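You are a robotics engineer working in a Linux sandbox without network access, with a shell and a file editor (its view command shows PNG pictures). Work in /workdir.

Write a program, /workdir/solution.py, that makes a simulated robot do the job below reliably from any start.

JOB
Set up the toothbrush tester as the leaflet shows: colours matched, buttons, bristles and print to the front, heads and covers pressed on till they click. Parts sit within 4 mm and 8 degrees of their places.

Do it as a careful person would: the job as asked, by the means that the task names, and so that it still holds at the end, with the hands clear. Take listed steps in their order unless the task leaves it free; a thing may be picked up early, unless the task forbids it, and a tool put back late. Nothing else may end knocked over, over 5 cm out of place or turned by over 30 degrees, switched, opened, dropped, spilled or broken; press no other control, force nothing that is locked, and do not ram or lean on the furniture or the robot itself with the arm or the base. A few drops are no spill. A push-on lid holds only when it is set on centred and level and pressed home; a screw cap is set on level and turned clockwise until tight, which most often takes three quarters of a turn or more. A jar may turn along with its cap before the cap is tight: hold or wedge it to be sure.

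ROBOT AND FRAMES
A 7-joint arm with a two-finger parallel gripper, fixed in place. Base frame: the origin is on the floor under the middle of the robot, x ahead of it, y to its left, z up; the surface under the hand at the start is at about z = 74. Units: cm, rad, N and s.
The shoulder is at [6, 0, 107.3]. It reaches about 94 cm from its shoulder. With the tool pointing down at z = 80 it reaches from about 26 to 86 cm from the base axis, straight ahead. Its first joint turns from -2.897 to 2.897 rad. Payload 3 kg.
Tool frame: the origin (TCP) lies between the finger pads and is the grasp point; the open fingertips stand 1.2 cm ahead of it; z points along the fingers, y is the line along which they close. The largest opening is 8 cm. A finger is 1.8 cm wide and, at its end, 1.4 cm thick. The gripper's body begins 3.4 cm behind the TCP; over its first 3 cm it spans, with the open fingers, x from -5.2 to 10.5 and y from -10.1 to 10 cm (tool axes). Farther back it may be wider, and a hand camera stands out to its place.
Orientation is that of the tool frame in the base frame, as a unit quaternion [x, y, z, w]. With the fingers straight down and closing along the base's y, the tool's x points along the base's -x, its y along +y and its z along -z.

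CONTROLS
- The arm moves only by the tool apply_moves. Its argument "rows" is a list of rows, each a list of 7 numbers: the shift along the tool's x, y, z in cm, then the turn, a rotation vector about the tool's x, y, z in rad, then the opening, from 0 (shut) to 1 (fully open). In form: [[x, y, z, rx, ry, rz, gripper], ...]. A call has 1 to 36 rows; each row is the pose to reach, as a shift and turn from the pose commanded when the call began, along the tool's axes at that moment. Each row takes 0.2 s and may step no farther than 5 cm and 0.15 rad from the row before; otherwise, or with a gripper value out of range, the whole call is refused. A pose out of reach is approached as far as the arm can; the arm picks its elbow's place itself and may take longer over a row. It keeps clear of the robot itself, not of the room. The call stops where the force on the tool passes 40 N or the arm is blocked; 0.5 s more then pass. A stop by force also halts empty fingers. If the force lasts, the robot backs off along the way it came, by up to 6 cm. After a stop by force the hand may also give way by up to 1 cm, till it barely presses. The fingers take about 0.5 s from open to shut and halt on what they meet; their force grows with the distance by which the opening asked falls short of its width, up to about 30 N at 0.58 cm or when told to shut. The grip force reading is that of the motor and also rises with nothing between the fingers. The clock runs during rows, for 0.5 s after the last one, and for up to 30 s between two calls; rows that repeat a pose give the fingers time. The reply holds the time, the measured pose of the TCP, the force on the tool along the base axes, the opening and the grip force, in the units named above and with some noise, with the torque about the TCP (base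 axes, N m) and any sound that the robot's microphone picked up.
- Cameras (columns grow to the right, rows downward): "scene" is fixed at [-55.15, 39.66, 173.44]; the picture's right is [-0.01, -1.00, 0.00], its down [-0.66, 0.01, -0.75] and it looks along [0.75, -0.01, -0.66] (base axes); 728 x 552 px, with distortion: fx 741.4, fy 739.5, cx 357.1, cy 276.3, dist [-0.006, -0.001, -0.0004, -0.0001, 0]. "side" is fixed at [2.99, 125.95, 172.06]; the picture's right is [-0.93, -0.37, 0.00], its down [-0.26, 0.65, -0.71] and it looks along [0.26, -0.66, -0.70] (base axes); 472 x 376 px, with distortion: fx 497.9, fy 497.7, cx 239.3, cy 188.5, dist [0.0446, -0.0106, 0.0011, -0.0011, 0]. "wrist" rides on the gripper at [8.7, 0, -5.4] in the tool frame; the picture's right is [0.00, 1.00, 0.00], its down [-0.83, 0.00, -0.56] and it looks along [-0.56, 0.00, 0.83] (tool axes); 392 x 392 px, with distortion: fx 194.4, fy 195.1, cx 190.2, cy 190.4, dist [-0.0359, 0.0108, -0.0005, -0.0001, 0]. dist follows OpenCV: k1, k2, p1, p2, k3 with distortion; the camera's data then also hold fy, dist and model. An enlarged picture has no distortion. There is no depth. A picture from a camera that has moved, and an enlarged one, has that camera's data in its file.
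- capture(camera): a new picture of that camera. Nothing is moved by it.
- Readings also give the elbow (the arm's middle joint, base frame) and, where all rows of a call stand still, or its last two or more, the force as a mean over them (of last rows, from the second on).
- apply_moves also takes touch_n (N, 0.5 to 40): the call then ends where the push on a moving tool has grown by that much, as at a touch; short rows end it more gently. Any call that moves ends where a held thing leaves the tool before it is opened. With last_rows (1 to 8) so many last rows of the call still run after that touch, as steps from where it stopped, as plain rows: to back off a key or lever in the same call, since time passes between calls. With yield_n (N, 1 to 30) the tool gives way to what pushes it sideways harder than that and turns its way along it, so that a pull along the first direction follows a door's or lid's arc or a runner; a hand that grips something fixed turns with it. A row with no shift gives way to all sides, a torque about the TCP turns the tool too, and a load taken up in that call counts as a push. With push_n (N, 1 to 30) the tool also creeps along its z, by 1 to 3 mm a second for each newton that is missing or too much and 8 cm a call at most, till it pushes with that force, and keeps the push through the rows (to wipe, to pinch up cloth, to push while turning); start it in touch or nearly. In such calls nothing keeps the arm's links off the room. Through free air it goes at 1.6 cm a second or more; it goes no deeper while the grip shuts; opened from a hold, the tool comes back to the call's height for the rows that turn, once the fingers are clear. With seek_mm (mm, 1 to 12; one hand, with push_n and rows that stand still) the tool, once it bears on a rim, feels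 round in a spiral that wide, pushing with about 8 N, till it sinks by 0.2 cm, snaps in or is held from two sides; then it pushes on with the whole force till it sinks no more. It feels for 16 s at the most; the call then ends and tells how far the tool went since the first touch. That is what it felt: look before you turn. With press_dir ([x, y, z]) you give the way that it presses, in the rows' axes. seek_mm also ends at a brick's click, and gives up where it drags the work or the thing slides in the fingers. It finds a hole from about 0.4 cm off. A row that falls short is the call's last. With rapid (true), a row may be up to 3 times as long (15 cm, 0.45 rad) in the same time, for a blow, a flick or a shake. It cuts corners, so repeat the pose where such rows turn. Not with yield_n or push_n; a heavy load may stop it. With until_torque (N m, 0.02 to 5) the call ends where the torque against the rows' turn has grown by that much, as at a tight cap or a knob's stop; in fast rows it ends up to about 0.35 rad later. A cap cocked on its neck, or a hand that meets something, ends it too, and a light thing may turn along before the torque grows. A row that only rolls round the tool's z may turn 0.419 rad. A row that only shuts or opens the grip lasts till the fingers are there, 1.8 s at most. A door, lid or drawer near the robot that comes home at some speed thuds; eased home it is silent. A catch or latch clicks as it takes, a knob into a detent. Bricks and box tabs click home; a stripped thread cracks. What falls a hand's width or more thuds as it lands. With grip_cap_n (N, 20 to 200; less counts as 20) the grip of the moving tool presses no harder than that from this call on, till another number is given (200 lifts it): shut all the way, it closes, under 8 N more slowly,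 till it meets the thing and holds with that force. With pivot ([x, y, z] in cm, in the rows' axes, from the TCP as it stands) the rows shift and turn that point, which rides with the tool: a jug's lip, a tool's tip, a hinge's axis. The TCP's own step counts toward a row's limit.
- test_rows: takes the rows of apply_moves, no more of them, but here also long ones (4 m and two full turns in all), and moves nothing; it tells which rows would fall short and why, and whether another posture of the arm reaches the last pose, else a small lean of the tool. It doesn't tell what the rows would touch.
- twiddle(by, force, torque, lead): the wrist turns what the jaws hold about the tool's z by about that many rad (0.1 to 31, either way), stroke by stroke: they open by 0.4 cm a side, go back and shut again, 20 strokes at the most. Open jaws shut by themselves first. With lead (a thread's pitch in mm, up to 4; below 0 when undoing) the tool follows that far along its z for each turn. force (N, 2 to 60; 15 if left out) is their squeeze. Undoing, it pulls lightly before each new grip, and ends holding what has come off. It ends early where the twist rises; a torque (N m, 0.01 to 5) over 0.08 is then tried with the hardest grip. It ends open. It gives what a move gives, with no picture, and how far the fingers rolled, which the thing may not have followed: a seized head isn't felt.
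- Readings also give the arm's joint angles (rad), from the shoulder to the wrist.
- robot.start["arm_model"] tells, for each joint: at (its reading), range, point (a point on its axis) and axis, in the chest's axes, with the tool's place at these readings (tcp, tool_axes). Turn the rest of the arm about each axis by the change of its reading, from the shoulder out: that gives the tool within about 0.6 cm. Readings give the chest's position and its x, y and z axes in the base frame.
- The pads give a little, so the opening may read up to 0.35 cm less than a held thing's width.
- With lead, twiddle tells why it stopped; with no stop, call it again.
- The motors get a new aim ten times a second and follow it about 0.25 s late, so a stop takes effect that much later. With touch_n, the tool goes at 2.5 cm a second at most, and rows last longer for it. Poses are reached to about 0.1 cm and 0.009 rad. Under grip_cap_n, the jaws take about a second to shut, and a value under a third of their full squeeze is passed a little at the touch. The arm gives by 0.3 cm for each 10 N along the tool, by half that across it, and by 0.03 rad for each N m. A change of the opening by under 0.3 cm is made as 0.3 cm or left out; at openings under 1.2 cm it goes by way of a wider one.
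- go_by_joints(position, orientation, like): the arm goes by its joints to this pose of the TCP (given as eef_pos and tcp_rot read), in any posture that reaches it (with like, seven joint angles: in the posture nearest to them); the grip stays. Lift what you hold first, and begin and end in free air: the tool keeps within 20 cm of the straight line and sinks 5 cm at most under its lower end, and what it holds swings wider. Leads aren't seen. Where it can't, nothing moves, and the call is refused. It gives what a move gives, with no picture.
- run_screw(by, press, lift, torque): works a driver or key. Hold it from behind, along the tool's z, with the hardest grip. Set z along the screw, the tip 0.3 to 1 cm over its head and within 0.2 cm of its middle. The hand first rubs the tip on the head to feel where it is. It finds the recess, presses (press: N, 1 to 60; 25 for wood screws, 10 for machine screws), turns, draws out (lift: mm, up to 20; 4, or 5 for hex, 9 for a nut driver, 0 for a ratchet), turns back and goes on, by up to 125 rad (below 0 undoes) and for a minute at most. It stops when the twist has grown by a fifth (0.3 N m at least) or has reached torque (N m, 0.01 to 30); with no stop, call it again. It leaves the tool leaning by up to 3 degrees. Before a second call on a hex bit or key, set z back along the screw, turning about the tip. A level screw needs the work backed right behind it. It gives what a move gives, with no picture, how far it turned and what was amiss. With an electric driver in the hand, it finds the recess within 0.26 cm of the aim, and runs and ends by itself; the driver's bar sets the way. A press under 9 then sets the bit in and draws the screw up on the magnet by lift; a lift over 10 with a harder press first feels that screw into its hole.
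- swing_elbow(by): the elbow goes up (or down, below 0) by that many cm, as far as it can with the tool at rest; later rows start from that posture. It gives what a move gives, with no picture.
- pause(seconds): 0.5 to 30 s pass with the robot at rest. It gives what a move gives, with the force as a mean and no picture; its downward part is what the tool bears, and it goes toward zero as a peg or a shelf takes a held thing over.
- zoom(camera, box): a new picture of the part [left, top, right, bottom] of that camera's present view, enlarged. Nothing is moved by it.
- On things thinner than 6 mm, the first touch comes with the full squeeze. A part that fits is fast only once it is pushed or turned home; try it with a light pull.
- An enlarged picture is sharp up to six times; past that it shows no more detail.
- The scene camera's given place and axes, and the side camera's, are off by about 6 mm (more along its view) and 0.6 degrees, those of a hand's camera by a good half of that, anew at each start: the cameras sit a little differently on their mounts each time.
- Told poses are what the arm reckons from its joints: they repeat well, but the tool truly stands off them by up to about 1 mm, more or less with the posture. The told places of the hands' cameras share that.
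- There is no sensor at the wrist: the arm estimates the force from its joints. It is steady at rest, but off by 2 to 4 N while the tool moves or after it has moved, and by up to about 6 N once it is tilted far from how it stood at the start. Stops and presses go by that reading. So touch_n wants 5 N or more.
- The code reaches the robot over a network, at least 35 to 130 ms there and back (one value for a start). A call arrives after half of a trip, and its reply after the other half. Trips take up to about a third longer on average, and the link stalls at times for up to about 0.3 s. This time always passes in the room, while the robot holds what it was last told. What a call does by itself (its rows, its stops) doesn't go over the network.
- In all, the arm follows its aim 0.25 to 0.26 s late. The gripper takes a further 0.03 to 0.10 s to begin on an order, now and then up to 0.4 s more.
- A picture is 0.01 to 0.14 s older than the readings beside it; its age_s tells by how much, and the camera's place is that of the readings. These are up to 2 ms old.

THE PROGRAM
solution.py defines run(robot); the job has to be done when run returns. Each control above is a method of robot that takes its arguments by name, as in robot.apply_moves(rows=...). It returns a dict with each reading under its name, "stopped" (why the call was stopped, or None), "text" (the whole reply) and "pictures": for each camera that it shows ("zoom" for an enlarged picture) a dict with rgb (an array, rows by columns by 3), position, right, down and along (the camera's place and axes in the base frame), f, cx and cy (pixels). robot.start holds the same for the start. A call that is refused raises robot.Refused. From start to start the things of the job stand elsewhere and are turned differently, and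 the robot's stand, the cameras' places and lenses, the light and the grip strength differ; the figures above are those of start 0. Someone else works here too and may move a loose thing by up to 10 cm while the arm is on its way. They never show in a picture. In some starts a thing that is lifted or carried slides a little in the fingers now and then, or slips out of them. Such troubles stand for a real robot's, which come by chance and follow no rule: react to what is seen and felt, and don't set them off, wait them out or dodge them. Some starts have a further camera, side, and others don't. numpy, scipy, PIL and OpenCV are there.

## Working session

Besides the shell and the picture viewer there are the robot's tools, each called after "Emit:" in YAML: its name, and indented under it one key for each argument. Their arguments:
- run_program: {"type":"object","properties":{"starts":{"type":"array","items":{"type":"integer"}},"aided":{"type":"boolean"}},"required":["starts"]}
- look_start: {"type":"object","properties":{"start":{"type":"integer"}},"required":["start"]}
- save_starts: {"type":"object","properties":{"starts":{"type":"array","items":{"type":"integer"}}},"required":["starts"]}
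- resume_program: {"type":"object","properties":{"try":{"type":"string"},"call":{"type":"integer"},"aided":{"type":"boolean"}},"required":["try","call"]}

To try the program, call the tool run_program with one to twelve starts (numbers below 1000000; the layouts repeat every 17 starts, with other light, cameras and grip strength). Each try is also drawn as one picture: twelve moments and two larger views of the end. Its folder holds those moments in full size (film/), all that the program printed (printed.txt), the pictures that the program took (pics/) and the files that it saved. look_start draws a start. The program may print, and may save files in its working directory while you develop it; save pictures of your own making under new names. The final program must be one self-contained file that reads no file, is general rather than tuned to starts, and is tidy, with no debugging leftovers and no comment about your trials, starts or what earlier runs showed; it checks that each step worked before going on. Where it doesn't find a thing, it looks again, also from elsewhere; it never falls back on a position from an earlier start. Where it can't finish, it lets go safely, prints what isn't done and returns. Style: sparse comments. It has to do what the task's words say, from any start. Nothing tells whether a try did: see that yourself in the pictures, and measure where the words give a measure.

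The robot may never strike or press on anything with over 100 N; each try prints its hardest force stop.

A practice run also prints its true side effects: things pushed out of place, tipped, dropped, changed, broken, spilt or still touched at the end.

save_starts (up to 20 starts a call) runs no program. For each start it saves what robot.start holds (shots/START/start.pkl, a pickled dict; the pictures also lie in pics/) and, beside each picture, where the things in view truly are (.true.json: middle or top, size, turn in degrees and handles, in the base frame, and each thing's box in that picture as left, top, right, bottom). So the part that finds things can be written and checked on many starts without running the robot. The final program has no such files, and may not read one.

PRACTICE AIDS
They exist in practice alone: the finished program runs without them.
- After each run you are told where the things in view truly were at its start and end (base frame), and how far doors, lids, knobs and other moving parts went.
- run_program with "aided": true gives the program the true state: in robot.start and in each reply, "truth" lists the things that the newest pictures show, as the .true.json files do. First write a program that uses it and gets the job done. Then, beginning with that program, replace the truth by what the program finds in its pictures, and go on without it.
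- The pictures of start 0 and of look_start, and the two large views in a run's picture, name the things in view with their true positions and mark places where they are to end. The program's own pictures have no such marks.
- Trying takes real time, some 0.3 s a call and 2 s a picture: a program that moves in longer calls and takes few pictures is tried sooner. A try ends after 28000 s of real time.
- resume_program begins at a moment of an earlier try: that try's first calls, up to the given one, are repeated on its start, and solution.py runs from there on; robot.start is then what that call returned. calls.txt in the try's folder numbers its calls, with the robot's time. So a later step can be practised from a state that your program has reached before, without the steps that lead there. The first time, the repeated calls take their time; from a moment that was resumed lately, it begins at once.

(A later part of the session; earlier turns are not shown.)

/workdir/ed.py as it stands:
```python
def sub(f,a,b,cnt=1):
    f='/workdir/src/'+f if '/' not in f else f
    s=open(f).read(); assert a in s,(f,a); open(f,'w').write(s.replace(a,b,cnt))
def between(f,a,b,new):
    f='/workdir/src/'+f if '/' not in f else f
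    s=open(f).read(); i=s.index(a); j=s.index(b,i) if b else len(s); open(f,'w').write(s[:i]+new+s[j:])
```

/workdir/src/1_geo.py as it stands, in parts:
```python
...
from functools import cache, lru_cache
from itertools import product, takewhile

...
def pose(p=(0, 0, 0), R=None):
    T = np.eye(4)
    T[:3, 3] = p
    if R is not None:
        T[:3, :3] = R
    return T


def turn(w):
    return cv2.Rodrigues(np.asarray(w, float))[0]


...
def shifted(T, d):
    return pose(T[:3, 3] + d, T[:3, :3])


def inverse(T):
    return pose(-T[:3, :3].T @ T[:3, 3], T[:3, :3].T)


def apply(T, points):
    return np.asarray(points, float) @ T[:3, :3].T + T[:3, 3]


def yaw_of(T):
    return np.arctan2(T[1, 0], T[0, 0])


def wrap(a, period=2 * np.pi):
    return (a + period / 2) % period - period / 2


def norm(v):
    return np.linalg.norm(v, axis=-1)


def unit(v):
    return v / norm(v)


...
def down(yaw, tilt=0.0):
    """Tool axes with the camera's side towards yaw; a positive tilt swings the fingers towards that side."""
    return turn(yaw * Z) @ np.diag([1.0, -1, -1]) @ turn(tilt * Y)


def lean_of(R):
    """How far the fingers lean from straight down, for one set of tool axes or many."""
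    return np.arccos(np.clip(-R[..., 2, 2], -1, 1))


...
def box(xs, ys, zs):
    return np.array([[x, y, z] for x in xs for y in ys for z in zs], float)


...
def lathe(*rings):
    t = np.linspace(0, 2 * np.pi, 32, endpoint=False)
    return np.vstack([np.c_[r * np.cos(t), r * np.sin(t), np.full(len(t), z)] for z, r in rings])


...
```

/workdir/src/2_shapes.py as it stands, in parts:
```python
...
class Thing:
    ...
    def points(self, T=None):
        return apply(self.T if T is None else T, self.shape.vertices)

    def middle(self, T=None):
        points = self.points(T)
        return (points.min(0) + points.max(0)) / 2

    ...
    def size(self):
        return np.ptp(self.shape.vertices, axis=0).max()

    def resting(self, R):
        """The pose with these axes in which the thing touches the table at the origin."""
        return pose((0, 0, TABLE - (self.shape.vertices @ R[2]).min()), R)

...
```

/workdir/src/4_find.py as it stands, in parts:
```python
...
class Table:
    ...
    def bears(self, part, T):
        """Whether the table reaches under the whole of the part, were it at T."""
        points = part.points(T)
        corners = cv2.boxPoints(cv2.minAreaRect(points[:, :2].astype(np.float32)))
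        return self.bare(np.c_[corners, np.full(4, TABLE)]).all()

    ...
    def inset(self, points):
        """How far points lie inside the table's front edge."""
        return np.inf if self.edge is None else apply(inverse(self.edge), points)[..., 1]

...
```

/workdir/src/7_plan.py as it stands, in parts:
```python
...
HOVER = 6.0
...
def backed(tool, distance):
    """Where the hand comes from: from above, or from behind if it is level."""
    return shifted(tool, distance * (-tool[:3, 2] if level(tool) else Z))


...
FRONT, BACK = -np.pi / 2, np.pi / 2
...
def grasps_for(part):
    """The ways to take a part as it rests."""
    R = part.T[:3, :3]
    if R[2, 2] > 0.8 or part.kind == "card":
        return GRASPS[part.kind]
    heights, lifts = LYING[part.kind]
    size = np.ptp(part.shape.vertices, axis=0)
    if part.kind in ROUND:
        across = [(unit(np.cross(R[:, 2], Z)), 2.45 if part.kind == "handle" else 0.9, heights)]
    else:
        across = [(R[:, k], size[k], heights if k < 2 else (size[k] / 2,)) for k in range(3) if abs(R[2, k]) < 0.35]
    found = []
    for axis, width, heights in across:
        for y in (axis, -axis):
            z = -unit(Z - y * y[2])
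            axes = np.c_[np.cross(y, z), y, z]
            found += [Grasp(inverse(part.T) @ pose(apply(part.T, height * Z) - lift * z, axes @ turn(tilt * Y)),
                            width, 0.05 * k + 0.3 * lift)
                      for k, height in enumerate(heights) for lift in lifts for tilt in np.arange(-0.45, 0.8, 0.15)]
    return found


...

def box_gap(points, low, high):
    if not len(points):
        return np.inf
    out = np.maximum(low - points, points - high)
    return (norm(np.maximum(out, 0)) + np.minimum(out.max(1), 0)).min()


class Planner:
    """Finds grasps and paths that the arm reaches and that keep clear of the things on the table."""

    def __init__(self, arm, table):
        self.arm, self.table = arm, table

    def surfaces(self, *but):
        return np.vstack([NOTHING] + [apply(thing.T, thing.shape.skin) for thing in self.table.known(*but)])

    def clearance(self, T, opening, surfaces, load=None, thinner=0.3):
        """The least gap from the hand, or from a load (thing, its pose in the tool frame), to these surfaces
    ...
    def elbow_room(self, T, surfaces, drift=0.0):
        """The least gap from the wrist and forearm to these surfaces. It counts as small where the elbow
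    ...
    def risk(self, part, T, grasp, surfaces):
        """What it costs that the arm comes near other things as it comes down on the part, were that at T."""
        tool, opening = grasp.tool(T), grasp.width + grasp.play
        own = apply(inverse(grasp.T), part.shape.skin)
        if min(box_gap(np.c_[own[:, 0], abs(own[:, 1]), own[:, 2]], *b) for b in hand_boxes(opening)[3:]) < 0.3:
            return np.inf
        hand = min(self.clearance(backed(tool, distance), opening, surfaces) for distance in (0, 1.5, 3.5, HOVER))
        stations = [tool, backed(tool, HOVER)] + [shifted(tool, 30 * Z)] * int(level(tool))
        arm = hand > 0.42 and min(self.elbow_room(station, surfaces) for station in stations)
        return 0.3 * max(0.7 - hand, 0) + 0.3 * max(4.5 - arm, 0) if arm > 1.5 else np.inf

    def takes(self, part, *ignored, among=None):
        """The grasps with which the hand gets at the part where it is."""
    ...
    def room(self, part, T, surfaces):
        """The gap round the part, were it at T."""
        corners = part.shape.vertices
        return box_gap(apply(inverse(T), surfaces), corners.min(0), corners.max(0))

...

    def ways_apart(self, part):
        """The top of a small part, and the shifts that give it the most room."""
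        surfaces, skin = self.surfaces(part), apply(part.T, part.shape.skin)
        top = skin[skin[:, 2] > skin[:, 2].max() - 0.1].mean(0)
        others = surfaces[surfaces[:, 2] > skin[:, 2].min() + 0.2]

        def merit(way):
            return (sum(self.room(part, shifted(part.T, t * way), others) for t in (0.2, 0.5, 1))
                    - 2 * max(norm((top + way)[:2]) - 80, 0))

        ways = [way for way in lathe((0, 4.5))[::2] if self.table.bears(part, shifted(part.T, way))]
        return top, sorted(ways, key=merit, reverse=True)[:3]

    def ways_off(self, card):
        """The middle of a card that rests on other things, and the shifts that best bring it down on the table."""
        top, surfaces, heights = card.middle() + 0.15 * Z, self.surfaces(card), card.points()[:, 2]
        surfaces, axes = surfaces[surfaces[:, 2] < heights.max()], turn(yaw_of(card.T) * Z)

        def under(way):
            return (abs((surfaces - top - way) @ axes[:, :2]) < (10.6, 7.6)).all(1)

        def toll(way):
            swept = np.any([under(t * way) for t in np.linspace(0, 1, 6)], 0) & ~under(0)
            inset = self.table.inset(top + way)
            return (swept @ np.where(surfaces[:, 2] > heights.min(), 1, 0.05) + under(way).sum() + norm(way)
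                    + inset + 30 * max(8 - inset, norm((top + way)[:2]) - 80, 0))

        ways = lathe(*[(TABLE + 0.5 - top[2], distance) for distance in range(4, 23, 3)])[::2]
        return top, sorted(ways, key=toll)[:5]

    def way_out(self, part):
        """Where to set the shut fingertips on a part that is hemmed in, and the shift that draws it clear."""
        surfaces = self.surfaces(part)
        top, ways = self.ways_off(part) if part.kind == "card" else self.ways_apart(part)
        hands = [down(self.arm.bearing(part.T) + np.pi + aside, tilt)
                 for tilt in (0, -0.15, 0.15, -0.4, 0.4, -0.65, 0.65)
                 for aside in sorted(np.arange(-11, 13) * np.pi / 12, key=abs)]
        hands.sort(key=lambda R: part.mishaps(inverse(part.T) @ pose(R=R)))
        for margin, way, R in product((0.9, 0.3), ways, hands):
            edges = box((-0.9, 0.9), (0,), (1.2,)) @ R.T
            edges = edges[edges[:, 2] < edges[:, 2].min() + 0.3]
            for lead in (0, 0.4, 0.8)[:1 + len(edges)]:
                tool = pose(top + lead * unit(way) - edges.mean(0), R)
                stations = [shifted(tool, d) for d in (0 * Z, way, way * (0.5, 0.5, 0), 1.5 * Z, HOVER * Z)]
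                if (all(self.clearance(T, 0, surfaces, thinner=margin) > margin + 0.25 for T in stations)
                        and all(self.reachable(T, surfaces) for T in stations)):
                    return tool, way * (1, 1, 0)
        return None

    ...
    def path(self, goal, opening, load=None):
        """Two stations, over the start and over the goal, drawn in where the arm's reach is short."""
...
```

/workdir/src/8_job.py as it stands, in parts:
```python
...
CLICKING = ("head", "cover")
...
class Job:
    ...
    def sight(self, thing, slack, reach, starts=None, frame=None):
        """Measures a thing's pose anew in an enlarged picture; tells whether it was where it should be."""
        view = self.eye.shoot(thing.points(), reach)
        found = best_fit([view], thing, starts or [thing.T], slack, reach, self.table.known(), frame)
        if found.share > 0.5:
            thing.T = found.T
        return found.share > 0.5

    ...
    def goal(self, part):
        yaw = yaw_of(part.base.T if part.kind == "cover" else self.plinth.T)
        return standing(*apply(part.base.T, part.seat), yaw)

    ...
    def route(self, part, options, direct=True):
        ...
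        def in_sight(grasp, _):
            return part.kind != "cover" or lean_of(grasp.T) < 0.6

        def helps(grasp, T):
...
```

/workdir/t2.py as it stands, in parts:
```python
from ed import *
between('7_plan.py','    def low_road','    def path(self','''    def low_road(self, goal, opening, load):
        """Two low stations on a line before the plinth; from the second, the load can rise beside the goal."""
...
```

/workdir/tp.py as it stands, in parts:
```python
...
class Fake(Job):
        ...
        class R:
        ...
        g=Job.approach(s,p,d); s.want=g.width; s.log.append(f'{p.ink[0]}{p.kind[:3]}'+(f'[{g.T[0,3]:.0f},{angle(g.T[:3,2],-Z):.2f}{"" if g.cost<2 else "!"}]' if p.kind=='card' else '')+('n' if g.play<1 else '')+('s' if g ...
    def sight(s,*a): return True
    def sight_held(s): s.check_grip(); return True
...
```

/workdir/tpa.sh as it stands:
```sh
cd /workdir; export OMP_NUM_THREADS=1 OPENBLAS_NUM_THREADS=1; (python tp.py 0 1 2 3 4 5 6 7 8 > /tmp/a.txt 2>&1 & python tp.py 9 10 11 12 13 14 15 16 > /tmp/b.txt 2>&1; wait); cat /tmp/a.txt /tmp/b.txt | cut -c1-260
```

```bash
cd /workdir; cp -r src src_old11; cat > /tmp/e3.py <<'E'
import sys; sys.path.insert(0,'/workdir')
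from ed import *
sub('7_plan.py','''        across = [(unit(np.cross(R[:, 2], Z)), 2.45 if part.kind == "handle" else 0.9, heights)]
''','''        across = [(unit(np.cross(R[:, 2], Z)), 2.45 if part.kind == "handle" else 0.9, heights)]
        if part.kind == "head":
            across.append((unit(R[:, 2] * (1, 1, 0)), size[2], (size[2] / 2,)))
''')
between('7_plan.py','    def ways_apart(self, part):','    def ways_off(self, card):','''    def ways_apart(self, part):
        """The top of a small part, and shifts for it: the shortest after which the hand gets at it, then those
        that give it the most room."""
        surfaces, skin = self.surfaces(part), apply(part.T, part.shape.skin)
        top = skin[skin[:, 2] > skin[:, 2].max() - 0.1].mean(0)
        others = surfaces[surfaces[:, 2] > skin[:, 2].min() + 0.2]

        def rooms(way, shares):
            return [self.room(part, shifted(part.T, t * way), others) for t in shares]

        def frees(way):
            start, *later = rooms(way, np.linspace(0, 1, 9))
            return (min(later) > min(start, 0.6) - 0.2 and self.table.inset(top + way) > 5
                    and all(self.takes(replace(part, T=shifted(part.T, t * way)), part) for t in (0.75, 1)))

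        def ways(*lengths):
            return [way for length in lengths for way in lathe((0, length))[::2]
                    if self.table.bears(part, shifted(part.T, way))]

        roomy = sorted(ways(4.5), key=lambda way: 2 * max(norm((top + way)[:2]) - 80, 0) - sum(rooms(way, (0.2, 0.5, 1))))
        return top, list(islice(filter(frees, ways(3, 5, 8, 12)), 4)) + roomy[:3]

''')
sub('1_geo.py','from itertools import product, takewhile','from itertools import islice, product, takewhile')
sub('8_job.py','''            return part.kind != "cover" or lean_of(grasp.T) < 0.6
''','''            return part.kind not in CLICKING or lean_of(grasp.T) < 0.6
''')
sub('tp.py'.join(['/workdir/','']),'def sight(s,*a): return True','def sight(s,*a,**k): return True')
E
python /tmp/e3.py; cat tm.py; cat tpa.sh
```

```text
# recoverability map: python tm.py kind seed count
from tp import *
kind=sys.argv[1]; rng=np.random.default_rng(int(sys.argv[2])); out=[]
only=[int(x) for x in sys.argv[4:]]
for it in range(int(sys.argv[3])):
    n=int(rng.integers(17)); j=Fake(n); t=j.table; k={'cradle':0,'handle':3,'head':6,'cover':9}[kind]+int(rng.integers(3))
    for p in t.parts[:k]: p.T=j.goal(p); p.done=True
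    p=t.parts[k]; S=j.planner.surfaces(p); P=t.plinth.T
    while True:
        c=np.array(p.seat if kind=='cradle' else t.parts[k%3].seat)*(1,0,0)+(0,-9 if kind=='cover' and rng.random()<.6 else -2,0)+np.r_[rng.normal(0,6 if kind!='handle' else 9,2),0]
        tip={'cover':[1.57*X]*4+[0*X,np.pi*X],'cradle':[0*X,0*X,1.57*X,1.57*Y,2.7*X],'handle':[1.57*X],'head':[1.57*X]}[kind]; tip=tip[rng.integers(len(tip))]
        R=turn(rng.uniform(0,7)*Z)@turn(tip)@turn((rng.uniform(0,7) if kind in ROUND else 0)*Z); T=p.resting(R); T=shifted(T,(apply(P,c)-p.middle(T))*(1,1,0))
        on=(abs(c[:2])<(12.2,5.7)).all()
        if on:
            if rng.random()<.6: continue
            T=shifted(T,3.02*Z)
        q=apply(inverse(P),p.points(T))
        if c[1]>-21 and j.planner.room(p,T,S[S[:,2]>TABLE+(3.05 if on else 0)])>0.02 and (on or min(box_gap(apply(inverse(o.T),apply(T,p.shape.skin)),o.shape.solids[0][0].min(0),o.shape.solids[0][0].max(0)) for o in t.known(p,t.leaflet))>0): break
    if only and it not in only: continue
    p.T=T; p.fallen=True; j.arm.at=pose((55*np.cos(j.arm.bearing(P)),55*np.sin(j.arm.bearing(P)),114),down(j.arm.bearing(P)+np.pi)); j.arm.aim=j.arm.at.copy()
    t0=time.time(); o=io.StringIO()
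    with contextlib.redirect_stdout(o):
        while not p.done and p.tries<4:
            if not j.attempt(j.advance,p): j.attempt(j.survey)
    print(it,'OK ' if p.done else 'BAD',n,c[:2].round(1),'ON' if on else '',tip.round(1),f'{np.degrees(np.arctan2(*(inverse(P)@T)[1::-1,2])):.0f}',f'{time.time()-t0:.0f}s',*j.log[:14],'|',o.getvalue().strip().replace('\n','; ')[:70],flush=True)
cd /workdir; export OMP_NUM_THREADS=1 OPENBLAS_NUM_THREADS=1; (python tp.py 0 1 2 3 4 5 6 7 8 > /tmp/a.txt 2>&1 & python tp.py 9 10 11 12 13 14 15 16 > /tmp/b.txt 2>&1; wait); cat /tmp/a.txt /tmp/b.txt | cut -c1-260
```

```bash
cd /workdir; export OMP_NUM_THREADS=1 OPENBLAS_NUM_THREADS=1; (timeout 560 python tm.py cover 11 70 > /tmp/a.txt 2>&1 & timeout 560 python tm.py head 12 50 > /tmp/b.txt 2>&1; wait); for f in a b; do grep -c OK /tmp/$f.txt; grep -v " OK " /tmp/$f.txt | cut -c1-210; grep " OK " /tmp/$f.txt | grep DRAG | cut -c1-170; done
```

```text
7
2 OK  2 [ 4.1 -7.2]  [0. 0. 0.] 0 25s DRAGpink cover pcov gap2.0 | 
5 OK  16 [ 9.9 -7.5]  [1.6 0.  0. ] 94 92s DRAGblack cover bcov t1.57 DOWN[  8. -12.] bcov t0.82 DOWN[  9. -12.] bcov | 
5
5 BAD 13 [-1.9 -5.3] ON [1.6 0.  0. ] -27 185s SURVEY SURVEY SURVEY SURVEY | the teal head is hemmed in; the teal head is hemmed in; the teal head 
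```

```bash
cd /workdir; cat /tmp/a.txt /tmp/b.txt | cut -c1-200; ps aux | grep "tm.py" | head; diff -r src_old11 src | head -80
```

```text
0 OK  2 [ -0.5 -12.1]  [1.6 0.  0. ] -33 59s tcov t1.57 gap2.0 DOWN[ 39. -13.] UNREACH tcov t0.82 DOWN[ 39. -12.] tcov | 
1 OK  2 [  4.5 -20.1]  [1.6 0.  0. ] 103 35s pcov t1.27 DOWN[ 38. -13.] pcov t0.82 DOWN[ 39. -12.] pcov | 
2 OK  2 [ 4.1 -7.2]  [0. 0. 0.] 0 25s DRAGpink cover pcov gap2.0 | 
3 OK  5 [-11.5 -13.9]  [0. 0. 0.] 0 1s pcov gap4.0 | 
4 OK  4 [ 13.2 -10.4]  [3.1 0.  0. ] -12 90s bcov t2.39 DOWN[ 15. -11.] bcov t1.87 DOWN[ 20. -11.] bcov t0.82 gap3.2 DOWN[ 21. -12.] bcov | 
5 OK  16 [ 9.9 -7.5]  [1.6 0.  0. ] 94 92s DRAGblack cover bcov t1.57 DOWN[  8. -12.] bcov t0.82 DOWN[  9. -12.] bcov | 
6 OK  12 [ -5.  -12.4]  [3.1 0.  0. ] 19 88s pcov t2.84 DOWN[-19. -13.] pcov t1.87 gap3.9 DOWN[-17. -11.] pcov t0.82 DOWN[-21.  -9.] UNREACH pcov | 
0 OK  10 [-11.6  -9.9]  [1.6 0.  0. ] -46 6s thea t1.27 gap1.9 DOWN[-21. -12.] thea | 
1 OK  13 [ -4.8 -13.5]  [1.6 0.  0. ] 58 11s thea t1.42 DOWN[-22. -15.] thea t1.27 DOWN[-24. -12.] thea | 
2 OK  5 [5.3 3.7] ON [1.6 0.  0. ] 59 11s phea t1.12 DOWN[-21. -12.] phea | 
3 OK  11 [  4.5 -10.1]  [1.6 0.  0. ] 9 11s bhea t1.57 gap2.7 DOWN[-30. -11.] bhea t1.27 DOWN[-27.  -9.] bhea | 
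4 OK  13 [-19.4  -4.1]  [1.6 0.  0. ] 179 12s thea t1.57 DOWN[-22. -15.] thea t1.27 DOWN[-24. -12.] thea | 
5 BAD 13 [-1.9 -5.3] ON [1.6 0.  0. ] -27 185s SURVEY SURVEY SURVEY SURVEY | the teal head is hemmed in; the teal head is hemmed in; the teal head 
agent     3731  0.0  0.0   4320  2672 ?        S    20:20   0:00 grep tm.py
diff -r src_old11/1_geo.py src/1_geo.py
8c8
< from itertools import product, takewhile
---
> from itertools import islice, product, takewhile
diff -r src_old11/7_plan.py src/7_plan.py
68a69,70
>         if part.kind == "head":
>             across.append((unit(R[:, 2] * (1, 1, 0)), size[2], (size[2] / 2,)))
237c239,240
<         """The top of a small part, and the shifts that give it the most room."""
---
>         """The top of a small part, and shifts for it: the shortest after which the hand gets at it, then those
>         that give it the most room."""
242,244c245,246
<         def merit(way):
<             return (sum(self.room(part, shifted(part.T, t * way), others) for t in (0.2, 0.5, 1))
<                     - 2 * max(norm((top + way)[:2]) - 80, 0))
---
>         def rooms(way, shares):
>             return [self.room(part, shifted(part.T, t * way), others) for t in shares]
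246,247c248,258
<         ways = [way for way in lathe((0, 4.5))[::2] if self.table.bears(part, shifted(part.T, way))]
<         return top, sorted(ways, key=merit, reverse=True)[:3]
---
>         def frees(way):
>             start, *later = rooms(way, np.linspace(0, 1, 9))
>             return (min(later) > min(start, 0.6) - 0.2 and self.table.inset(top + way) > 5
>                     and all(self.takes(replace(part, T=shifted(part.T, t * way)), part) for t in (0.75, 1)))
> 
>         def ways(*lengths):
>             return [way for length in lengths for way in lathe((0, length))[::2]
>                     if self.table.bears(part, shifted(part.T, way))]
> 
>         roomy = sorted(ways(4.5), key=lambda way: 2 * max(norm((top + way)[:2]) - 80, 0) - sum(rooms(way, (0.2, 0.5, 1))))
>         return top, list(islice(filter(frees, ways(3, 5, 8, 12)), 4)) + roomy[:3]
diff -r src_old11/8_job.py src/8_job.py
233c233
<             return part.kind != "cover" or lean_of(grasp.T) < 0.6
---
>             return part.kind not in CLICKING or lean_of(grasp.T) < 0.6
```

```bash
cd /workdir; export OMP_NUM_THREADS=1 OPENBLAS_NUM_THREADS=1; (U=1 timeout 300 python -m cProfile -o /tmp/p.prof tm.py cover 11 1 0 > /tmp/a.txt 2>&1 & U=1 timeout 300 python tm.py cover 11 7 6 > /tmp/b.txt 2>&1; wait); cat /tmp/a.txt /tmp/b.txt; python -c "
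import pstats; pstats.Stats('/tmp/p.prof').sort_stats('cumtime').print_stats(32)" | cut -c1-150 | tail -40; uptime
```

```text
0 OK  2 [ -0.5 -12.1]  [1.6 0.  0. ] -33 68s tcov t1.57 gap2.0 DOWN[ 39. -13.] UNREACH:through<go<reach<set_down[  8. -17.   8.]0.1 tcov t0.82 DOWN[ 39. -12.] tcov | 
6 OK  12 [ -5.  -12.4]  [3.1 0.  0. ] 19 86s pcov t2.84 DOWN[-19. -13.] pcov t1.87 gap3.9 DOWN[-17. -11.] pcov t0.82 DOWN[-21.  -9.] UNREACH:through<go<view_from<<genexpr>[-21.  -9.  11.]0.4 pcov | 
         17791183 function calls (17645718 primitive calls) in 68.707 seconds

   Ordered by: cumulative time
   List reduced from 2693 to 32 due to restriction <32>

   ncalls  tottime  percall  cumtime  percall filename:lineno(function)
    534/1    0.038    0.000   68.716   68.716 {built-in method builtins.exec}
        1    0.001    0.001   68.716   68.716 tm.py:1(<module>)
        3    0.000    0.000   67.988   22.663 <string>:2000(attempt)
        3    0.000    0.000   67.988   22.663 <string>:2014(advance)
        6    0.000    0.000   61.099   10.183 <string>:1639(route)
     4476    0.091    0.000   57.842    0.013 <string>:1157(risk)
151959/25153    0.061    0.000   57.396    0.002 {built-in method builtins.min}
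    84/10    0.027    0.000   53.164    5.316 <string>:1182(link)
    18346    2.963    0.000   51.001    0.003 <string>:1128(clearance)
    22380    0.039    0.000   50.267    0.002 <string>:1163(<genexpr>)
        3    0.000    0.000   46.387   15.462 <string>:1746(take)
        3    0.000    0.000   46.308   15.436 /workdir/tp.py:31(approach)
        3    0.000    0.000   46.298   15.433 <string>:1665(approach)
   126618    8.445    0.000   41.620    0.000 <string>:1112(box_gap)
      104    0.015    0.000   39.241    0.377 <string>:1646(helps)
  1113407   36.134    0.000   36.134    0.000 {method 'reduce' of 'numpy.ufunc' objects}
       42    0.019    0.000   35.509    0.845 <string>:1168(takes)
   245107    0.110    0.000   22.843    0.000 {method 'max' of 'numpy.ndarray' objects}
        3    0.000    0.000   21.601    7.200 <string>:1781(deliver)
   308116    0.274    0.000   15.494    0.000 <string>:68(norm)
        4    0.030    0.008    7.934    1.984 <string>:1225(stopovers)
     2222    0.028    0.000    6.669    0.003 <string>:1144(elbow_room)
     3129    0.004    0.000    6.443    0.002 <string>:1165(<genexpr>)
     2615    0.547    0.000    6.350    0.002 <string>:857(solve)
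     2884    0.228    0.000    4.690    0.002 /workdir/tp.py:19(bare)
     2880    0.014    0.000    4.688    0.002 <string>:755(bears)
    34608    2.181    0.000    3.393    0.000 <string>:237(hides)
    24972    1.250    0.000    3.377    0.000 <string>:834(chain)
   111690    0.536    0.000    2.945    0.000 <string>:780(gap)
     2881    0.006    0.000    2.930    0.001 <string>:1203(room)


 20:23:42 up 15:25,  0 users,  load average: 1.24, 1.04, 0.99
```

```bash
cd /workdir; cat > /tmp/e4.py <<'E'
import sys; sys.path.insert(0,'/workdir')
from ed import *
between('7_plan.py','def box_gap(points, low, high):','class Planner:','''def box_gap(points, low, high):
    """The least distance from the points to a box; it is negative if one lies inside."""
    out = np.array([np.maximum(a - column, column - b) for column, a, b in zip(points.T, low, high)])
    deepest = out.max(0).min(initial=np.inf)
    return deepest if deepest < 0 else np.sqrt((np.maximum(out, 0) ** 2).sum(0).min(initial=np.inf))


''')
sub('1_geo.py','return np.linalg.norm(v, axis=-1)','return np.sqrt(np.einsum("...i,...i", v, v))')
sub('7_plan.py','''        roomy = sorted(ways(4.5), key=lambda way: 2 * max(norm((top + way)[:2]) - 80, 0) - sum(rooms(way, (0.2, 0.5, 1))))
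        return top, list(islice(filter(frees, ways(3, 5, 8, 12)), 4)) + roomy[:3]
''','''        def toll(way):
            return 2 * max(norm((top + way)[:2]) - 80, 0) - sum(rooms(way, (0.2, 0.5, 1)))

        return top, list(islice(filter(frees, ways(3, 5, 8, 12)), 4)) + sorted(ways(4.5), key=toll)[:3]
''')
sub('7_plan.py','''        hand = min(self.clearance(backed(tool, distance), opening, surfaces) for distance in (0, 1.5, 3.5, HOVER))
''','''        hand = np.inf
        for distance in (0, 1.5, 3.5, HOVER):
            hand = min(hand, self.clearance(backed(tool, distance), opening, surfaces))
            if hand <= 0.42:
                return np.inf
''')
sub('7_plan.py','''        arm = hand > 0.42 and min(self.elbow_room(station, surfaces) for station in stations)
''','''        arm = min(self.elbow_room(station, surfaces) for station in stations)
''')
E
python /tmp/e4.py; export OMP_NUM_THREADS=1 OPENBLAS_NUM_THREADS=1; (timeout 560 python tm.py cover 11 70 > /tmp/a.txt 2>&1 & timeout 560 python tm.py head 12 50 > /tmp/b.txt 2>&1; wait); cat /tmp/a.txt /tmp/b.txt | cut -c1-170
```

```text
0 OK  2 [ -0.5 -12.1]  [1.6 0.  0. ] -33 16s tcov t1.57 gap2.0 DOWN[ 39. -13.] UNREACH tcov t0.82 DOWN[ 39. -12.] tcov | 
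1 OK  2 [  4.5 -20.1]  [1.6 0.  0. ] 103 11s pcov t1.27 DOWN[ 38. -13.] pcov t0.82 DOWN[ 39. -12.] pcov | 
2 OK  2 [ 4.1 -7.2]  [0. 0. 0.] 0 4s DRAGpink cover pcov gap2.0 | 
3 OK  5 [-11.5 -13.9]  [0. 0. 0.] 0 0s pcov gap4.0 | 
4 OK  4 [ 13.2 -10.4]  [3.1 0.  0. ] -12 30s bcov t2.39 DOWN[ 15. -11.] bcov t1.87 DOWN[ 20. -11.] bcov t0.82 gap3.2 DOWN[ 21. -12.] bcov | 
5 OK  16 [ 9.9 -7.5]  [1.6 0.  0. ] 94 20s DRAGblack cover bcov t1.57 DOWN[  8. -12.] bcov t0.82 DOWN[  9. -12.] bcov | 
6 OK  12 [ -5.  -12.4]  [3.1 0.  0. ] 19 25s pcov t2.84 DOWN[-19. -13.] pcov t1.87 gap3.9 DOWN[-17. -11.] pcov t0.82 DOWN[-21.  -9.] UNREACH pcov | 
7 BAD 0 [-2.9 -5.2] ON [3.1 0.  0. ] -31 52s SURVEY SURVEY SURVEY SURVEY | the teal cover is hemmed in; the teal cover is hemmed in; the teal cov
8 OK  1 [  3.6 -19.6]  [0. 0. 0.] 0 1s pcov | 
9 OK  2 [-9.1 -9.7]  [0. 0. 0.] 0 1s UNREACH tcov UNREACH | 
10 OK  9 [ 11.4 -14. ]  [1.6 0.  0. ] 175 10s bcov t1.57 gap3.8 DOWN[ 25. -12.] bcov t0.82 gap2.4 DOWN[ 24. -12.] bcov | 
11 OK  10 [ -2.9 -15.8]  [1.6 0.  0. ] -100 16s pcov t1.72 DOWN[-21. -11.] pcov t0.82 gap2.4 DOWN[-21. -12.] pcov | 
12 OK  13 [ -3.9 -13.3]  [1.6 0.  0. ] -155 10s pcov t1.57 DOWN[-23. -12.] pcov t0.82 DOWN[-24. -12.] pcov | 
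13 OK  4 [-4.5 -7.8]  [1.6 0.  0. ] -12 21s tcovn t1.57 gap2.3 DOWN[-30. -17.] tcov t0.82 DOWN[-30. -12.] tcov | 
14 OK  4 [-12.3  -8.2]  [1.6 0.  0. ] 17 17s tcov t1.57 gap2.0 DOWN[  1. -11.] tcov t0.82 gap1.9 DOWN[ 15. -12.] tcov | 
15 OK  9 [10.1 -8.9]  [0. 0. 0.] 0 1s bcovn gap3.8 | 
16 OK  11 [  3.2 -13.4]  [3.1 0.  0. ] -20 18s bcov t2.84 gap3.2 DOWN[-28.  -8.] bcov t1.57 DOWN[-28. -10.] bcov t0.82 DOWN[-27.  -9.] bcov | 
17 OK  9 [-14.2  -7.1]  [1.6 0.  0. ] -116 18s tcov t1.57 gap2.6 DOWN[-39.  -8.] tcov t0.82 DOWN[-39.  -9.] tcov | 
18 OK  7 [  7.9 -18.3]  [3.1 0.  0. ] -157 27s bcov t2.54 DOWN[ 19. -12.] bcov t1.57 DOWN[ 25. -12.] bcov t0.82 gap2.9 DOWN[ 24. -12.] bcov | 
19 OK  1 [-16.5  -7.2]  [1.6 0.  0. ] -158 5s tcov t0.82 DOWN[-24. -12.] tcov | 
20 OK  3 [ 5.7 -8. ]  [1.6 0.  0. ] 24 17s DRAGpink cover pcov t1.57 gap2.9 UNREACH UNREACH DOWN[-20. -11.] UNREACH pcov t0.82 DOWN[-21. -12.] pcov | 
21 OK  14 [ 7.1 -8.5]  [1.6 0.  0. ] 33 14s DRAGblack cover bcov t1.57 gap2.1 DOWN[-35.  -9.] bcov t0.82 DOWN[-36.  -9.] bcov | 
22 OK  1 [  3.6 -17.8]  [1.6 0.  0. ] -13 5s bcov t0.82 DOWN[  3. -12.] UNREACH UNREACH UNREACH UNREACH bcov gap3.2 | 
23 OK  16 [ 10.5 -11.6]  [3.1 0.  0. ] -27 23s bcov t2.54 DOWN[ 10. -12.] bcov t1.57 DOWN[  8. -11.] bcov t0.82 gap3.2 DOWN[  9. -12.] bcov | 
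24 OK  0 [  4.2 -10.9]  [1.6 0.  0. ] -49 20s pcov t1.57 gap2.6 DOWN[  1. -11.] pcov t0.82 gap1.7 DOWN[ 12. -12.] pcov gap2.5 | 
25 OK  5 [ 12.6 -12.7]  [1.6 0.  0. ] 105 14s bcov t1.42 DOWN[ 11. -12.] bcov t0.82 DOWN[ 12. -12.] bcov gap4.0 | 
26 OK  11 [  1.5 -16.5]  [1.6 0.  0. ] -128 9s tcov t1.57 DOWN[-26.  -9.] tcov t0.82 DOWN[-27.  -9.] tcov | 
27 OK  12 [ 1.  -8.7]  [3.1 0.  0. ] 112 52s DRAGpink cover DRAGpink cover UNREACH DRAGpink cover UNREACH UNREACH pcov t2.84 DOWN[-19. -13.] pcov t1.87 gap3.9 DOWN[-17. -
28 OK  0 [17.  0.]  [1.6 0.  0. ] 115 19s DRAGblack cover bcov t1.57 gap3.5 DOWN[ 11. -12.] bcov t0.82 DOWN[ 12. -12.] bcov gap2.5 | 
29 BAD 6 [-4.  -0.3] ON [1.6 0.  0. ] 142 29s SURVEY SURVEY SURVEY SURVEY | the pink cover is hemmed in; the pink cover is hemmed in; the pink cov
30 OK  8 [ -1.3 -11.2]  [1.6 0.  0. ] -167 10s pcov t1.57 gap3.5 DOWN[-20. -11.] pcov t0.82 DOWN[-21. -12.] pcov | 
31 OK  0 [ 3.6 -8. ]  [1.6 0.  0. ] 102 23s DRAGblack cover bcovn t1.87 DOWN[-26.   9.] bcov t0.82 DOWN[-39. -12.] bcov | 
32 OK  11 [-8.  -9.3]  [1.6 0.  0. ] 110 11s UNREACH tcov t1.87 gap3.9 DOWN[-26.  -9.] UNREACH tcov t0.82 DOWN[-27.  -9.] tcov | 
0 OK  10 [-11.6  -9.9]  [1.6 0.  0. ] -46 3s thea t1.27 gap1.9 DOWN[-21. -12.] thea | 
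1 OK  13 [ -4.8 -13.5]  [1.6 0.  0. ] 58 5s thea t1.42 DOWN[-22. -15.] thea t1.27 DOWN[-24. -12.] thea | 
2 OK  5 [5.3 3.7] ON [1.6 0.  0. ] 59 3s phea t1.12 DOWN[-21. -12.] phea | 
3 OK  11 [  4.5 -10.1]  [1.6 0.  0. ] 9 5s bhea t1.57 gap2.7 DOWN[-30. -11.] bhea t1.27 DOWN[-27.  -9.] bhea | 
4 OK  13 [-19.4  -4.1]  [1.6 0.  0. ] 179 5s thea t1.57 DOWN[-22. -15.] thea t1.27 DOWN[-24. -12.] thea | 
5 BAD 13 [-1.9 -5.3] ON [1.6 0.  0. ] -27 34s SURVEY SURVEY SURVEY SURVEY | the teal head is hemmed in; the teal head is hemmed in; the teal head 
6 BAD 13 [14.4 11.5]  [1.6 0.  0. ] -45 58s SURVEY SURVEY SURVEY SURVEY | the black head is hemmed in; the black head is hemmed in; the black he
7 OK  16 [ -5.4 -11.3]  [1.6 0.  0. ] 130 4s phean t1.57 gap3.7 DOWN[-24. -13.] phea t1.27 DOWN[-21. -12.] phea | 
8 OK  2 [ -1.4 -13.3]  [1.6 0.  0. ] 117 6s bhea t1.42 gap3.6 DOWN[  9. -12.] bhea t1.27 DOWN[ 12. -12.] bhea | 
9 BAD 6 [10.5  1.6] ON [1.6 0.  0. ] 139 40s SURVEY SURVEY SURVEY SURVEY | the black head is hemmed in; the black head is hemmed in; the black he
10 BAD 13 [-6.2  2.5] ON [1.6 0.  0. ] -2 38s SURVEY SURVEY SURVEY SURVEY | the teal head is hemmed in; the teal head is hemmed in; the teal head 
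11 OK  12 [ -1.7 -15.1]  [1.6 0.  0. ] 170 8s phea t1.57 DOWN[-19.  -9.] phea t1.27 DOWN[-18. -12.] phea | 
12 OK  13 [-13.  -10.8]  [1.6 0.  0. ] -23 5s thea t1.57 DOWN[-27. -12.] thea t1.27 DOWN[-24. -12.] thea | 
13 OK  9 [-13.1   7.9]  [1.6 0.  0. ] -113 6s thea t1.57 DOWN[ 39. -13.] thea t1.27 DOWN[ 36. -12.] thea | 
14 OK  16 [-5.4 -8.9]  [1.6 0.  0. ] -28 8s DRAGteal head thean t1.57 DOWN[-24. -12.] thea t1.27 DOWN[-21. -12.] thea | 
15 OK  13 [-2.5  4.4] ON [1.6 0.  0. ] 4 7s thea t1.57 DOWN[-24.  -9.] thea t1.27 gap1.9 DOWN[-24. -12.] thea | 
16 OK  3 [14.5 -0.5]  [1.6 0.  0. ] 88 17s DRAGblack head DRAGblack head bhea t1.57 gap3.7 DOWN[-23.  -9.] bhea t1.27 gap3.9 UNREACH UNREACH UNREACH DOWN[-21. -12.] bhea 
17 OK  12 [-11.5 -12.1]  [1.6 0.  0. ] 129 7s thea t1.57 gap3.8 DOWN[-21. -13.] thea t1.27 DOWN[-24. -12.] thea | 
18 OK  0 [17.4 -0.2]  [1.6 0.  0. ] 45 6s bhea t1.27 gap2.1 DOWN[  9. -11.] bhea t1.27 DOWN[ 12. -12.] bhea | 
19 OK  15 [ 9.7 10.2]  [1.6 0.  0. ] -11 18s DRAGblack head bhea t1.27 gap2.2 DOWN[-19.  -9.] bhea t1.27 DOWN[-21. -12.] bhea | 
20 OK  1 [  1.3 -10. ]  [1.6 0.  0. ] -106 3s phea t1.27 gap2.3 DOWN[-24. -12.] phea | 
21 OK  11 [ 10.3 -12.8]  [1.6 0.  0. ] -88 3s bhea t1.27 DOWN[-27.  -9.] bhea | 
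22 OK  0 [-0.6 10.8]  [1.6 0.  0. ] -27 6s bhea t1.57 DOWN[14. -9.] bhea t1.27 UNREACH DOWN[ 12. -12.] bhea | 
23 OK  13 [-11.3  -4.7] ON [1.6 0.  0. ] 98 13s DRAGpink head phea t1.57 DOWN[-26.  -9.] phea t1.27 gap2.1 DOWN[-24. -12.] phea | 
24 OK  10 [-11.3  10.8]  [1.6 0.  0. ] 119 6s thea t1.42 DOWN[-18. -14.] thea t1.27 DOWN[-21. -12.] thea | 
25 OK  2 [ -9.1 -15. ]  [1.6 0.  0. ] -49 6s thea t1.87 DOWN[13. -9.] thea t1.27 DOWN[ 39. -12.] thea | 
26 OK  9 [  8.7 -15.2]  [1.6 0.  0. ] -55 5s bhea t1.57 DOWN[34. -9.] bhea t1.27 DOWN[ 36. -12.] bhea | 
27 OK  4 [14.2 -0.7]  [1.6 0.  0. ] -96 13s DRAGblack head bhea t1.57 gap3.9 DOWN[ 39. -15.] bhea t1.27 DOWN[ 39. -12.] bhea | 
28 OK  1 [-2.  -9.9]  [1.6 0.  0. ] 52 9s DRAGpink head phea t2.17 gap3.2 DOWN[-25.  -9.] phea t1.27 gap1.9 DOWN[-24. -12.] phea | 
29 OK  14 [-10.1  -9.6]  [1.6 0.  0. ] -136 5s thea t1.42 gap2.2 DOWN[-34. -15.] thea t1.27 DOWN[-36. -12.] thea | 
30 OK  13 [-13.8 -15.4]  [1.6 0.  0. ] -165 6s thea t1.57 DOWN[-23.  -9.] thea t1.27 gap2.9 DOWN[-24. -12.] thea | 
31 OK  9 [-6.6 -7.8]  [1.6 0.  0. ] 6 7s phea t1.57 gap2.9 UNREACH UNREACH DOWN[ 33. -14.] phea t1.27 DOWN[ 36. -12.] phea | 
32 OK  16 [-3.3 -9.6]  [1.6 0.  0. ] -90 3s phea t1.27 gap3.0 UNREACH UNREACH DOWN[ -9. -12.] phea | 
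33 OK  7 [11.6 -9.6]  [1.6 0.  0. ] -147 5s bhea t1.57 gap3.5 DOWN[-22.  -9.] bhea t1.27 DOWN[-24. -12.] bhea | 
34 OK  5 [10.3 -8.7]  [1.6 0.  0. ] -148 6s bhea t1.57 DOWN[-19.  -9.] bhea t1.27 DOWN[-21. -12.] bhea | 
35 OK  2 [-18.8   3.5]  [1.6 0.  0. ] 150 5s thea t1.57 DOWN[-19.   3.] thea t1.27 DOWN[-24.   9.] thea | 
36 OK  14 [ 10.5 -10.6]  [1.6 0.  0. ] 104 6s bhea t1.57 gap3.2 DOWN[13. -9.] bhea t1.27 DOWN[ 15. -12.] bhea | 
37 OK  4 [  7.  -13.6]  [1.6 0.  0. ] -35 6s bhea t1.57 gap3.9 DOWN[  6. -12.] bhea t1.27 DOWN[ 15. -12.] bhea | 
38 BAD 7 [22.5 14. ]  [1.6 0.  0. ] 167 48s SURVEY SURVEY SURVEY SURVEY | the black head is hemmed in; the black head is hemmed in; the black he
39 OK  15 [-12.2   8.1]  [1.6 0.  0. ] 23 5s phean t1.57 gap2.7 DOWN[-20.  -9.] phea t1.27 gap2.9 DOWN[-21. -12.] phea | 
40 OK  13 [-5.6 -7.8]  [1.6 0.  0. ] -11 9s DRAGpink head phea t1.57 DOWN[-26. -14.] phea t1.27 DOWN[-24. -12.] phea | 
41 OK  10 [ -3.3 -11.2]  [1.6 0.  0. ] -60 4s phea t1.72 DOWN[-23.  -9.] phea t1.27 gap1.7 DOWN[-21. -12.] phea | 
42 OK  7 [ 11.  -11.7]  [1.6 0.  0. ] -9 5s bhea t1.12 DOWN[-24. -12.] bhea | 
43 OK  7 [13.6 -0.3]  [1.6 0.  0. ] -85 10s DRAGblack head bhea t1.57 gap2.7 DOWN[-26.  -9.] bhea t1.27 gap2.4 UNREACH UNREACH DOWN[-24. -12.] bhea | 
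44 BAD 12 [ 4.5 -8.8]  [1.6 0.  0. ] 142 37s SURVEY SURVEY SURVEY SURVEY | the black head is hemmed in; the black head is hemmed in; the black he
45 OK  5 [  7.4 -11.4]  [1.6 0.  0. ] 61 6s bhea t1.87 gap2.4 DOWN[-23.  -9.] bhea t1.12 DOWN[-21. -12.] bhea | 
```

```bash
cd /workdir; cat > /tmp/e5.py <<'E'
import sys; sys.path.insert(0,'/workdir')
from ed import *
sub('7_plan.py','for tilt in (0, -0.15, 0.15, -0.4, 0.4, -0.65, 0.65)','for tilt in (0, -0.15, 0.15, -0.4, 0.4, -0.65, 0.65, -0.9, -1.15)')
E
python /tmp/e5.py; grep -n "def down" -A3 src/1_geo.py; sed -i 's/p.tries<4/p.tries<int(os.environ.get("N",2))/' tm.py; export OMP_NUM_THREADS=1 OPENBLAS_NUM_THREADS=1; (timeout 280 python tm.py cover 11 70 7 29 > /tmp/a.txt 2>&1 & timeout 280 python tm.py head 12 50 5 9 10 44 6 38 > /tmp/b.txt 2>&1; wait); cat /tmp/a.txt /tmp/b.txt | cut -c1-170
```

```text
80:def down(yaw, tilt=0.0):
81-    """Tool axes with the camera's side towards yaw; a positive tilt swings the fingers towards that side."""
82-    return turn(yaw * Z) @ np.diag([1.0, -1, -1]) @ turn(tilt * Y)
83-
7 BAD 0 [-2.9 -5.2] ON [3.1 0.  0. ] -31 28s SURVEY SURVEY | the teal cover is hemmed in; the teal cover is hemmed in
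29 BAD 6 [-4.  -0.3] ON [1.6 0.  0. ] 142 15s SURVEY SURVEY | the pink cover is hemmed in; the pink cover is hemmed in
5 BAD 13 [-1.9 -5.3] ON [1.6 0.  0. ] -27 20s SURVEY SURVEY | the teal head is hemmed in; the teal head is hemmed in
6 BAD 13 [14.4 11.5]  [1.6 0.  0. ] -45 31s SURVEY SURVEY | the black head is hemmed in; the black head is hemmed in
9 BAD 6 [10.5  1.6] ON [1.6 0.  0. ] 139 22s SURVEY SURVEY | the black head is hemmed in; the black head is hemmed in
10 BAD 13 [-6.2  2.5] ON [1.6 0.  0. ] -2 20s SURVEY SURVEY | the teal head is hemmed in; the teal head is hemmed in
38 BAD 7 [22.5 14. ]  [1.6 0.  0. ] 167 26s SURVEY SURVEY | the black head is hemmed in; the black head is hemmed in
44 BAD 12 [ 4.5 -8.8]  [1.6 0.  0. ] 142 20s SURVEY SURVEY | the black head is hemmed in; the black head is hemmed in
```

```bash
cd /workdir; cat > /tmp/c.py <<'E'
import sys; sys.path.insert(0,'/workdir')
from tp import *
def case(n,k,uv,on,tip,yaw):
    j=Fake(n); t=j.table
    for p in t.parts[:k]: p.T=j.goal(p); p.done=True
    p=t.parts[k]; P=t.plinth.T
    T=p.resting(P[:3,:3]@turn(yaw*Z)@turn(tip*X)); T=shifted(T,(apply(P,(*uv,0))-p.middle(T))*(1,1,0)+3.02*on*Z); p.T=T; p.fallen=True
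    pl=j.planner; S=pl.surfaces(p); top,ways=pl.ways_apart(p); iv=inverse(P)
    print('layout',n,'r',norm(p.middle()[:2]),'top',apply(iv,top),'ways',[(iv[:3,:3]@w)[:2].round(1).tolist() for w in ways])
    for tilt in (0,0.4,0.65,0.9,1.15,-0.4,-0.65,-0.9,-1.15):
        row=[]
        for a in np.arange(24)*np.pi/12:
            R=down(yaw_of(P)+FRONT+a,tilt)
            e=box((-0.9,0.9),(0,),(1.2,))@R.T; e=e[e[:,2]<e[:,2].min()+.3]; tool=pose(top-e.mean(0),R)
            c=pl.clearance(tool,0,S,thinner=0.3)
            if c>0.55: row.append('%d:%.1f/%.1f'%(round(np.degrees(wrap(a))),c,pl.elbow_room(tool,S)))
        print(tilt,*row)
case(0,9,(-2.9,-5.2),1,np.pi,0.5)
case(12,8,(4.5,-8.8),0,1.57,np.radians(142+90))
case(6,10,(-4,-0.3),1,1.57,0.5)
print([(n,round(float(norm(Fake(n).plinth.T[:2,3]))),round(float(np.degrees(wrap(yaw_of(Fake(n).plinth.T)+FRONT-np.arctan2(*Fake(n).plinth.T[1::-1,3])-np.pi))))) for n in range(17)])
E
python /tmp/c.py
```

```text
layout 0 r 51.45033681184986 top [-2.842 -5.216  5.12 ] ways [[-0.0, -3.0], [-1.9, -4.6], [-0.0, -5.0], [-7.4, -3.1], [-1.7, -4.2], [-0.0, -4.5], [1.7, -4.2]]
0
0.4
0.65
0.9
1.15 135:0.6/2.1 150:1.8/-1.4 165:2.3/-5.1 -180:2.1/-1.0 -165:1.8/-1.0
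-0.4
-0.65 0:0.8/-1.0 -15:0.7/-1.0
-0.9
-1.15
layout 12 r 48.638691217404784 top [  6.59  -10.661   1.561] ways [[-2.1, -2.1], [-1.1, -2.8], [-0.0, -3.0], [-3.5, -3.5], [-0.0, -4.5], [1.7, -4.2], [-1.7, -4.2]]
0 0:1.8/2.9 15:1.8/2.9 30:0.9/2.9 45:0.8/2.9 -15:1.8/2.9
0.4 -150:1.4/1.4 -135:1.2/2.4
0.65 135:0.6/-2.3 150:1.5/-6.1 165:1.8/-1.0 -180:1.8/-1.0 -165:1.5/-4.8 -150:1.8/-1.1 -135:1.8/2.3 -120:1.8/5.4
0.9 135:0.7/-2.8 150:1.0/-6.4 165:1.0/-1.0 -180:1.0/-1.0 -165:1.0/-5.2 -150:1.0/-1.5 -135:1.0/1.9 -120:0.6/5.2
1.15
-0.4 0:1.8/5.5 15:1.8/-1.7 30:1.8/1.5 45:1.8/2.4 -30:1.5/-1.0 -15:1.8/5.5
-0.65
-0.9
-1.15
layout 6 r 61.80934490512199 top [-4.071 -0.244  4.875] ways [[0.0, 8.0], [4.6, 11.1], [0.0, 12.0], [-0.0, -12.0]]
0
0.4
0.65
0.9
1.15
-0.4
-0.65
-0.9
-1.15
[(0, 57, 0), (1, 62, -5), (2, 52, 6), (3, 52, -6), (4, 57, -5), (5, 66, 0), (6, 62, -5), (7, 62, -5), (8, 62, -5), (9, 51, 0), (10, 62, -9), (11, 57, 0), (12, 57, 5), (13, 67, 9), (14, 53, 11), (15, 66, 0), (16, 67, 4)]
```

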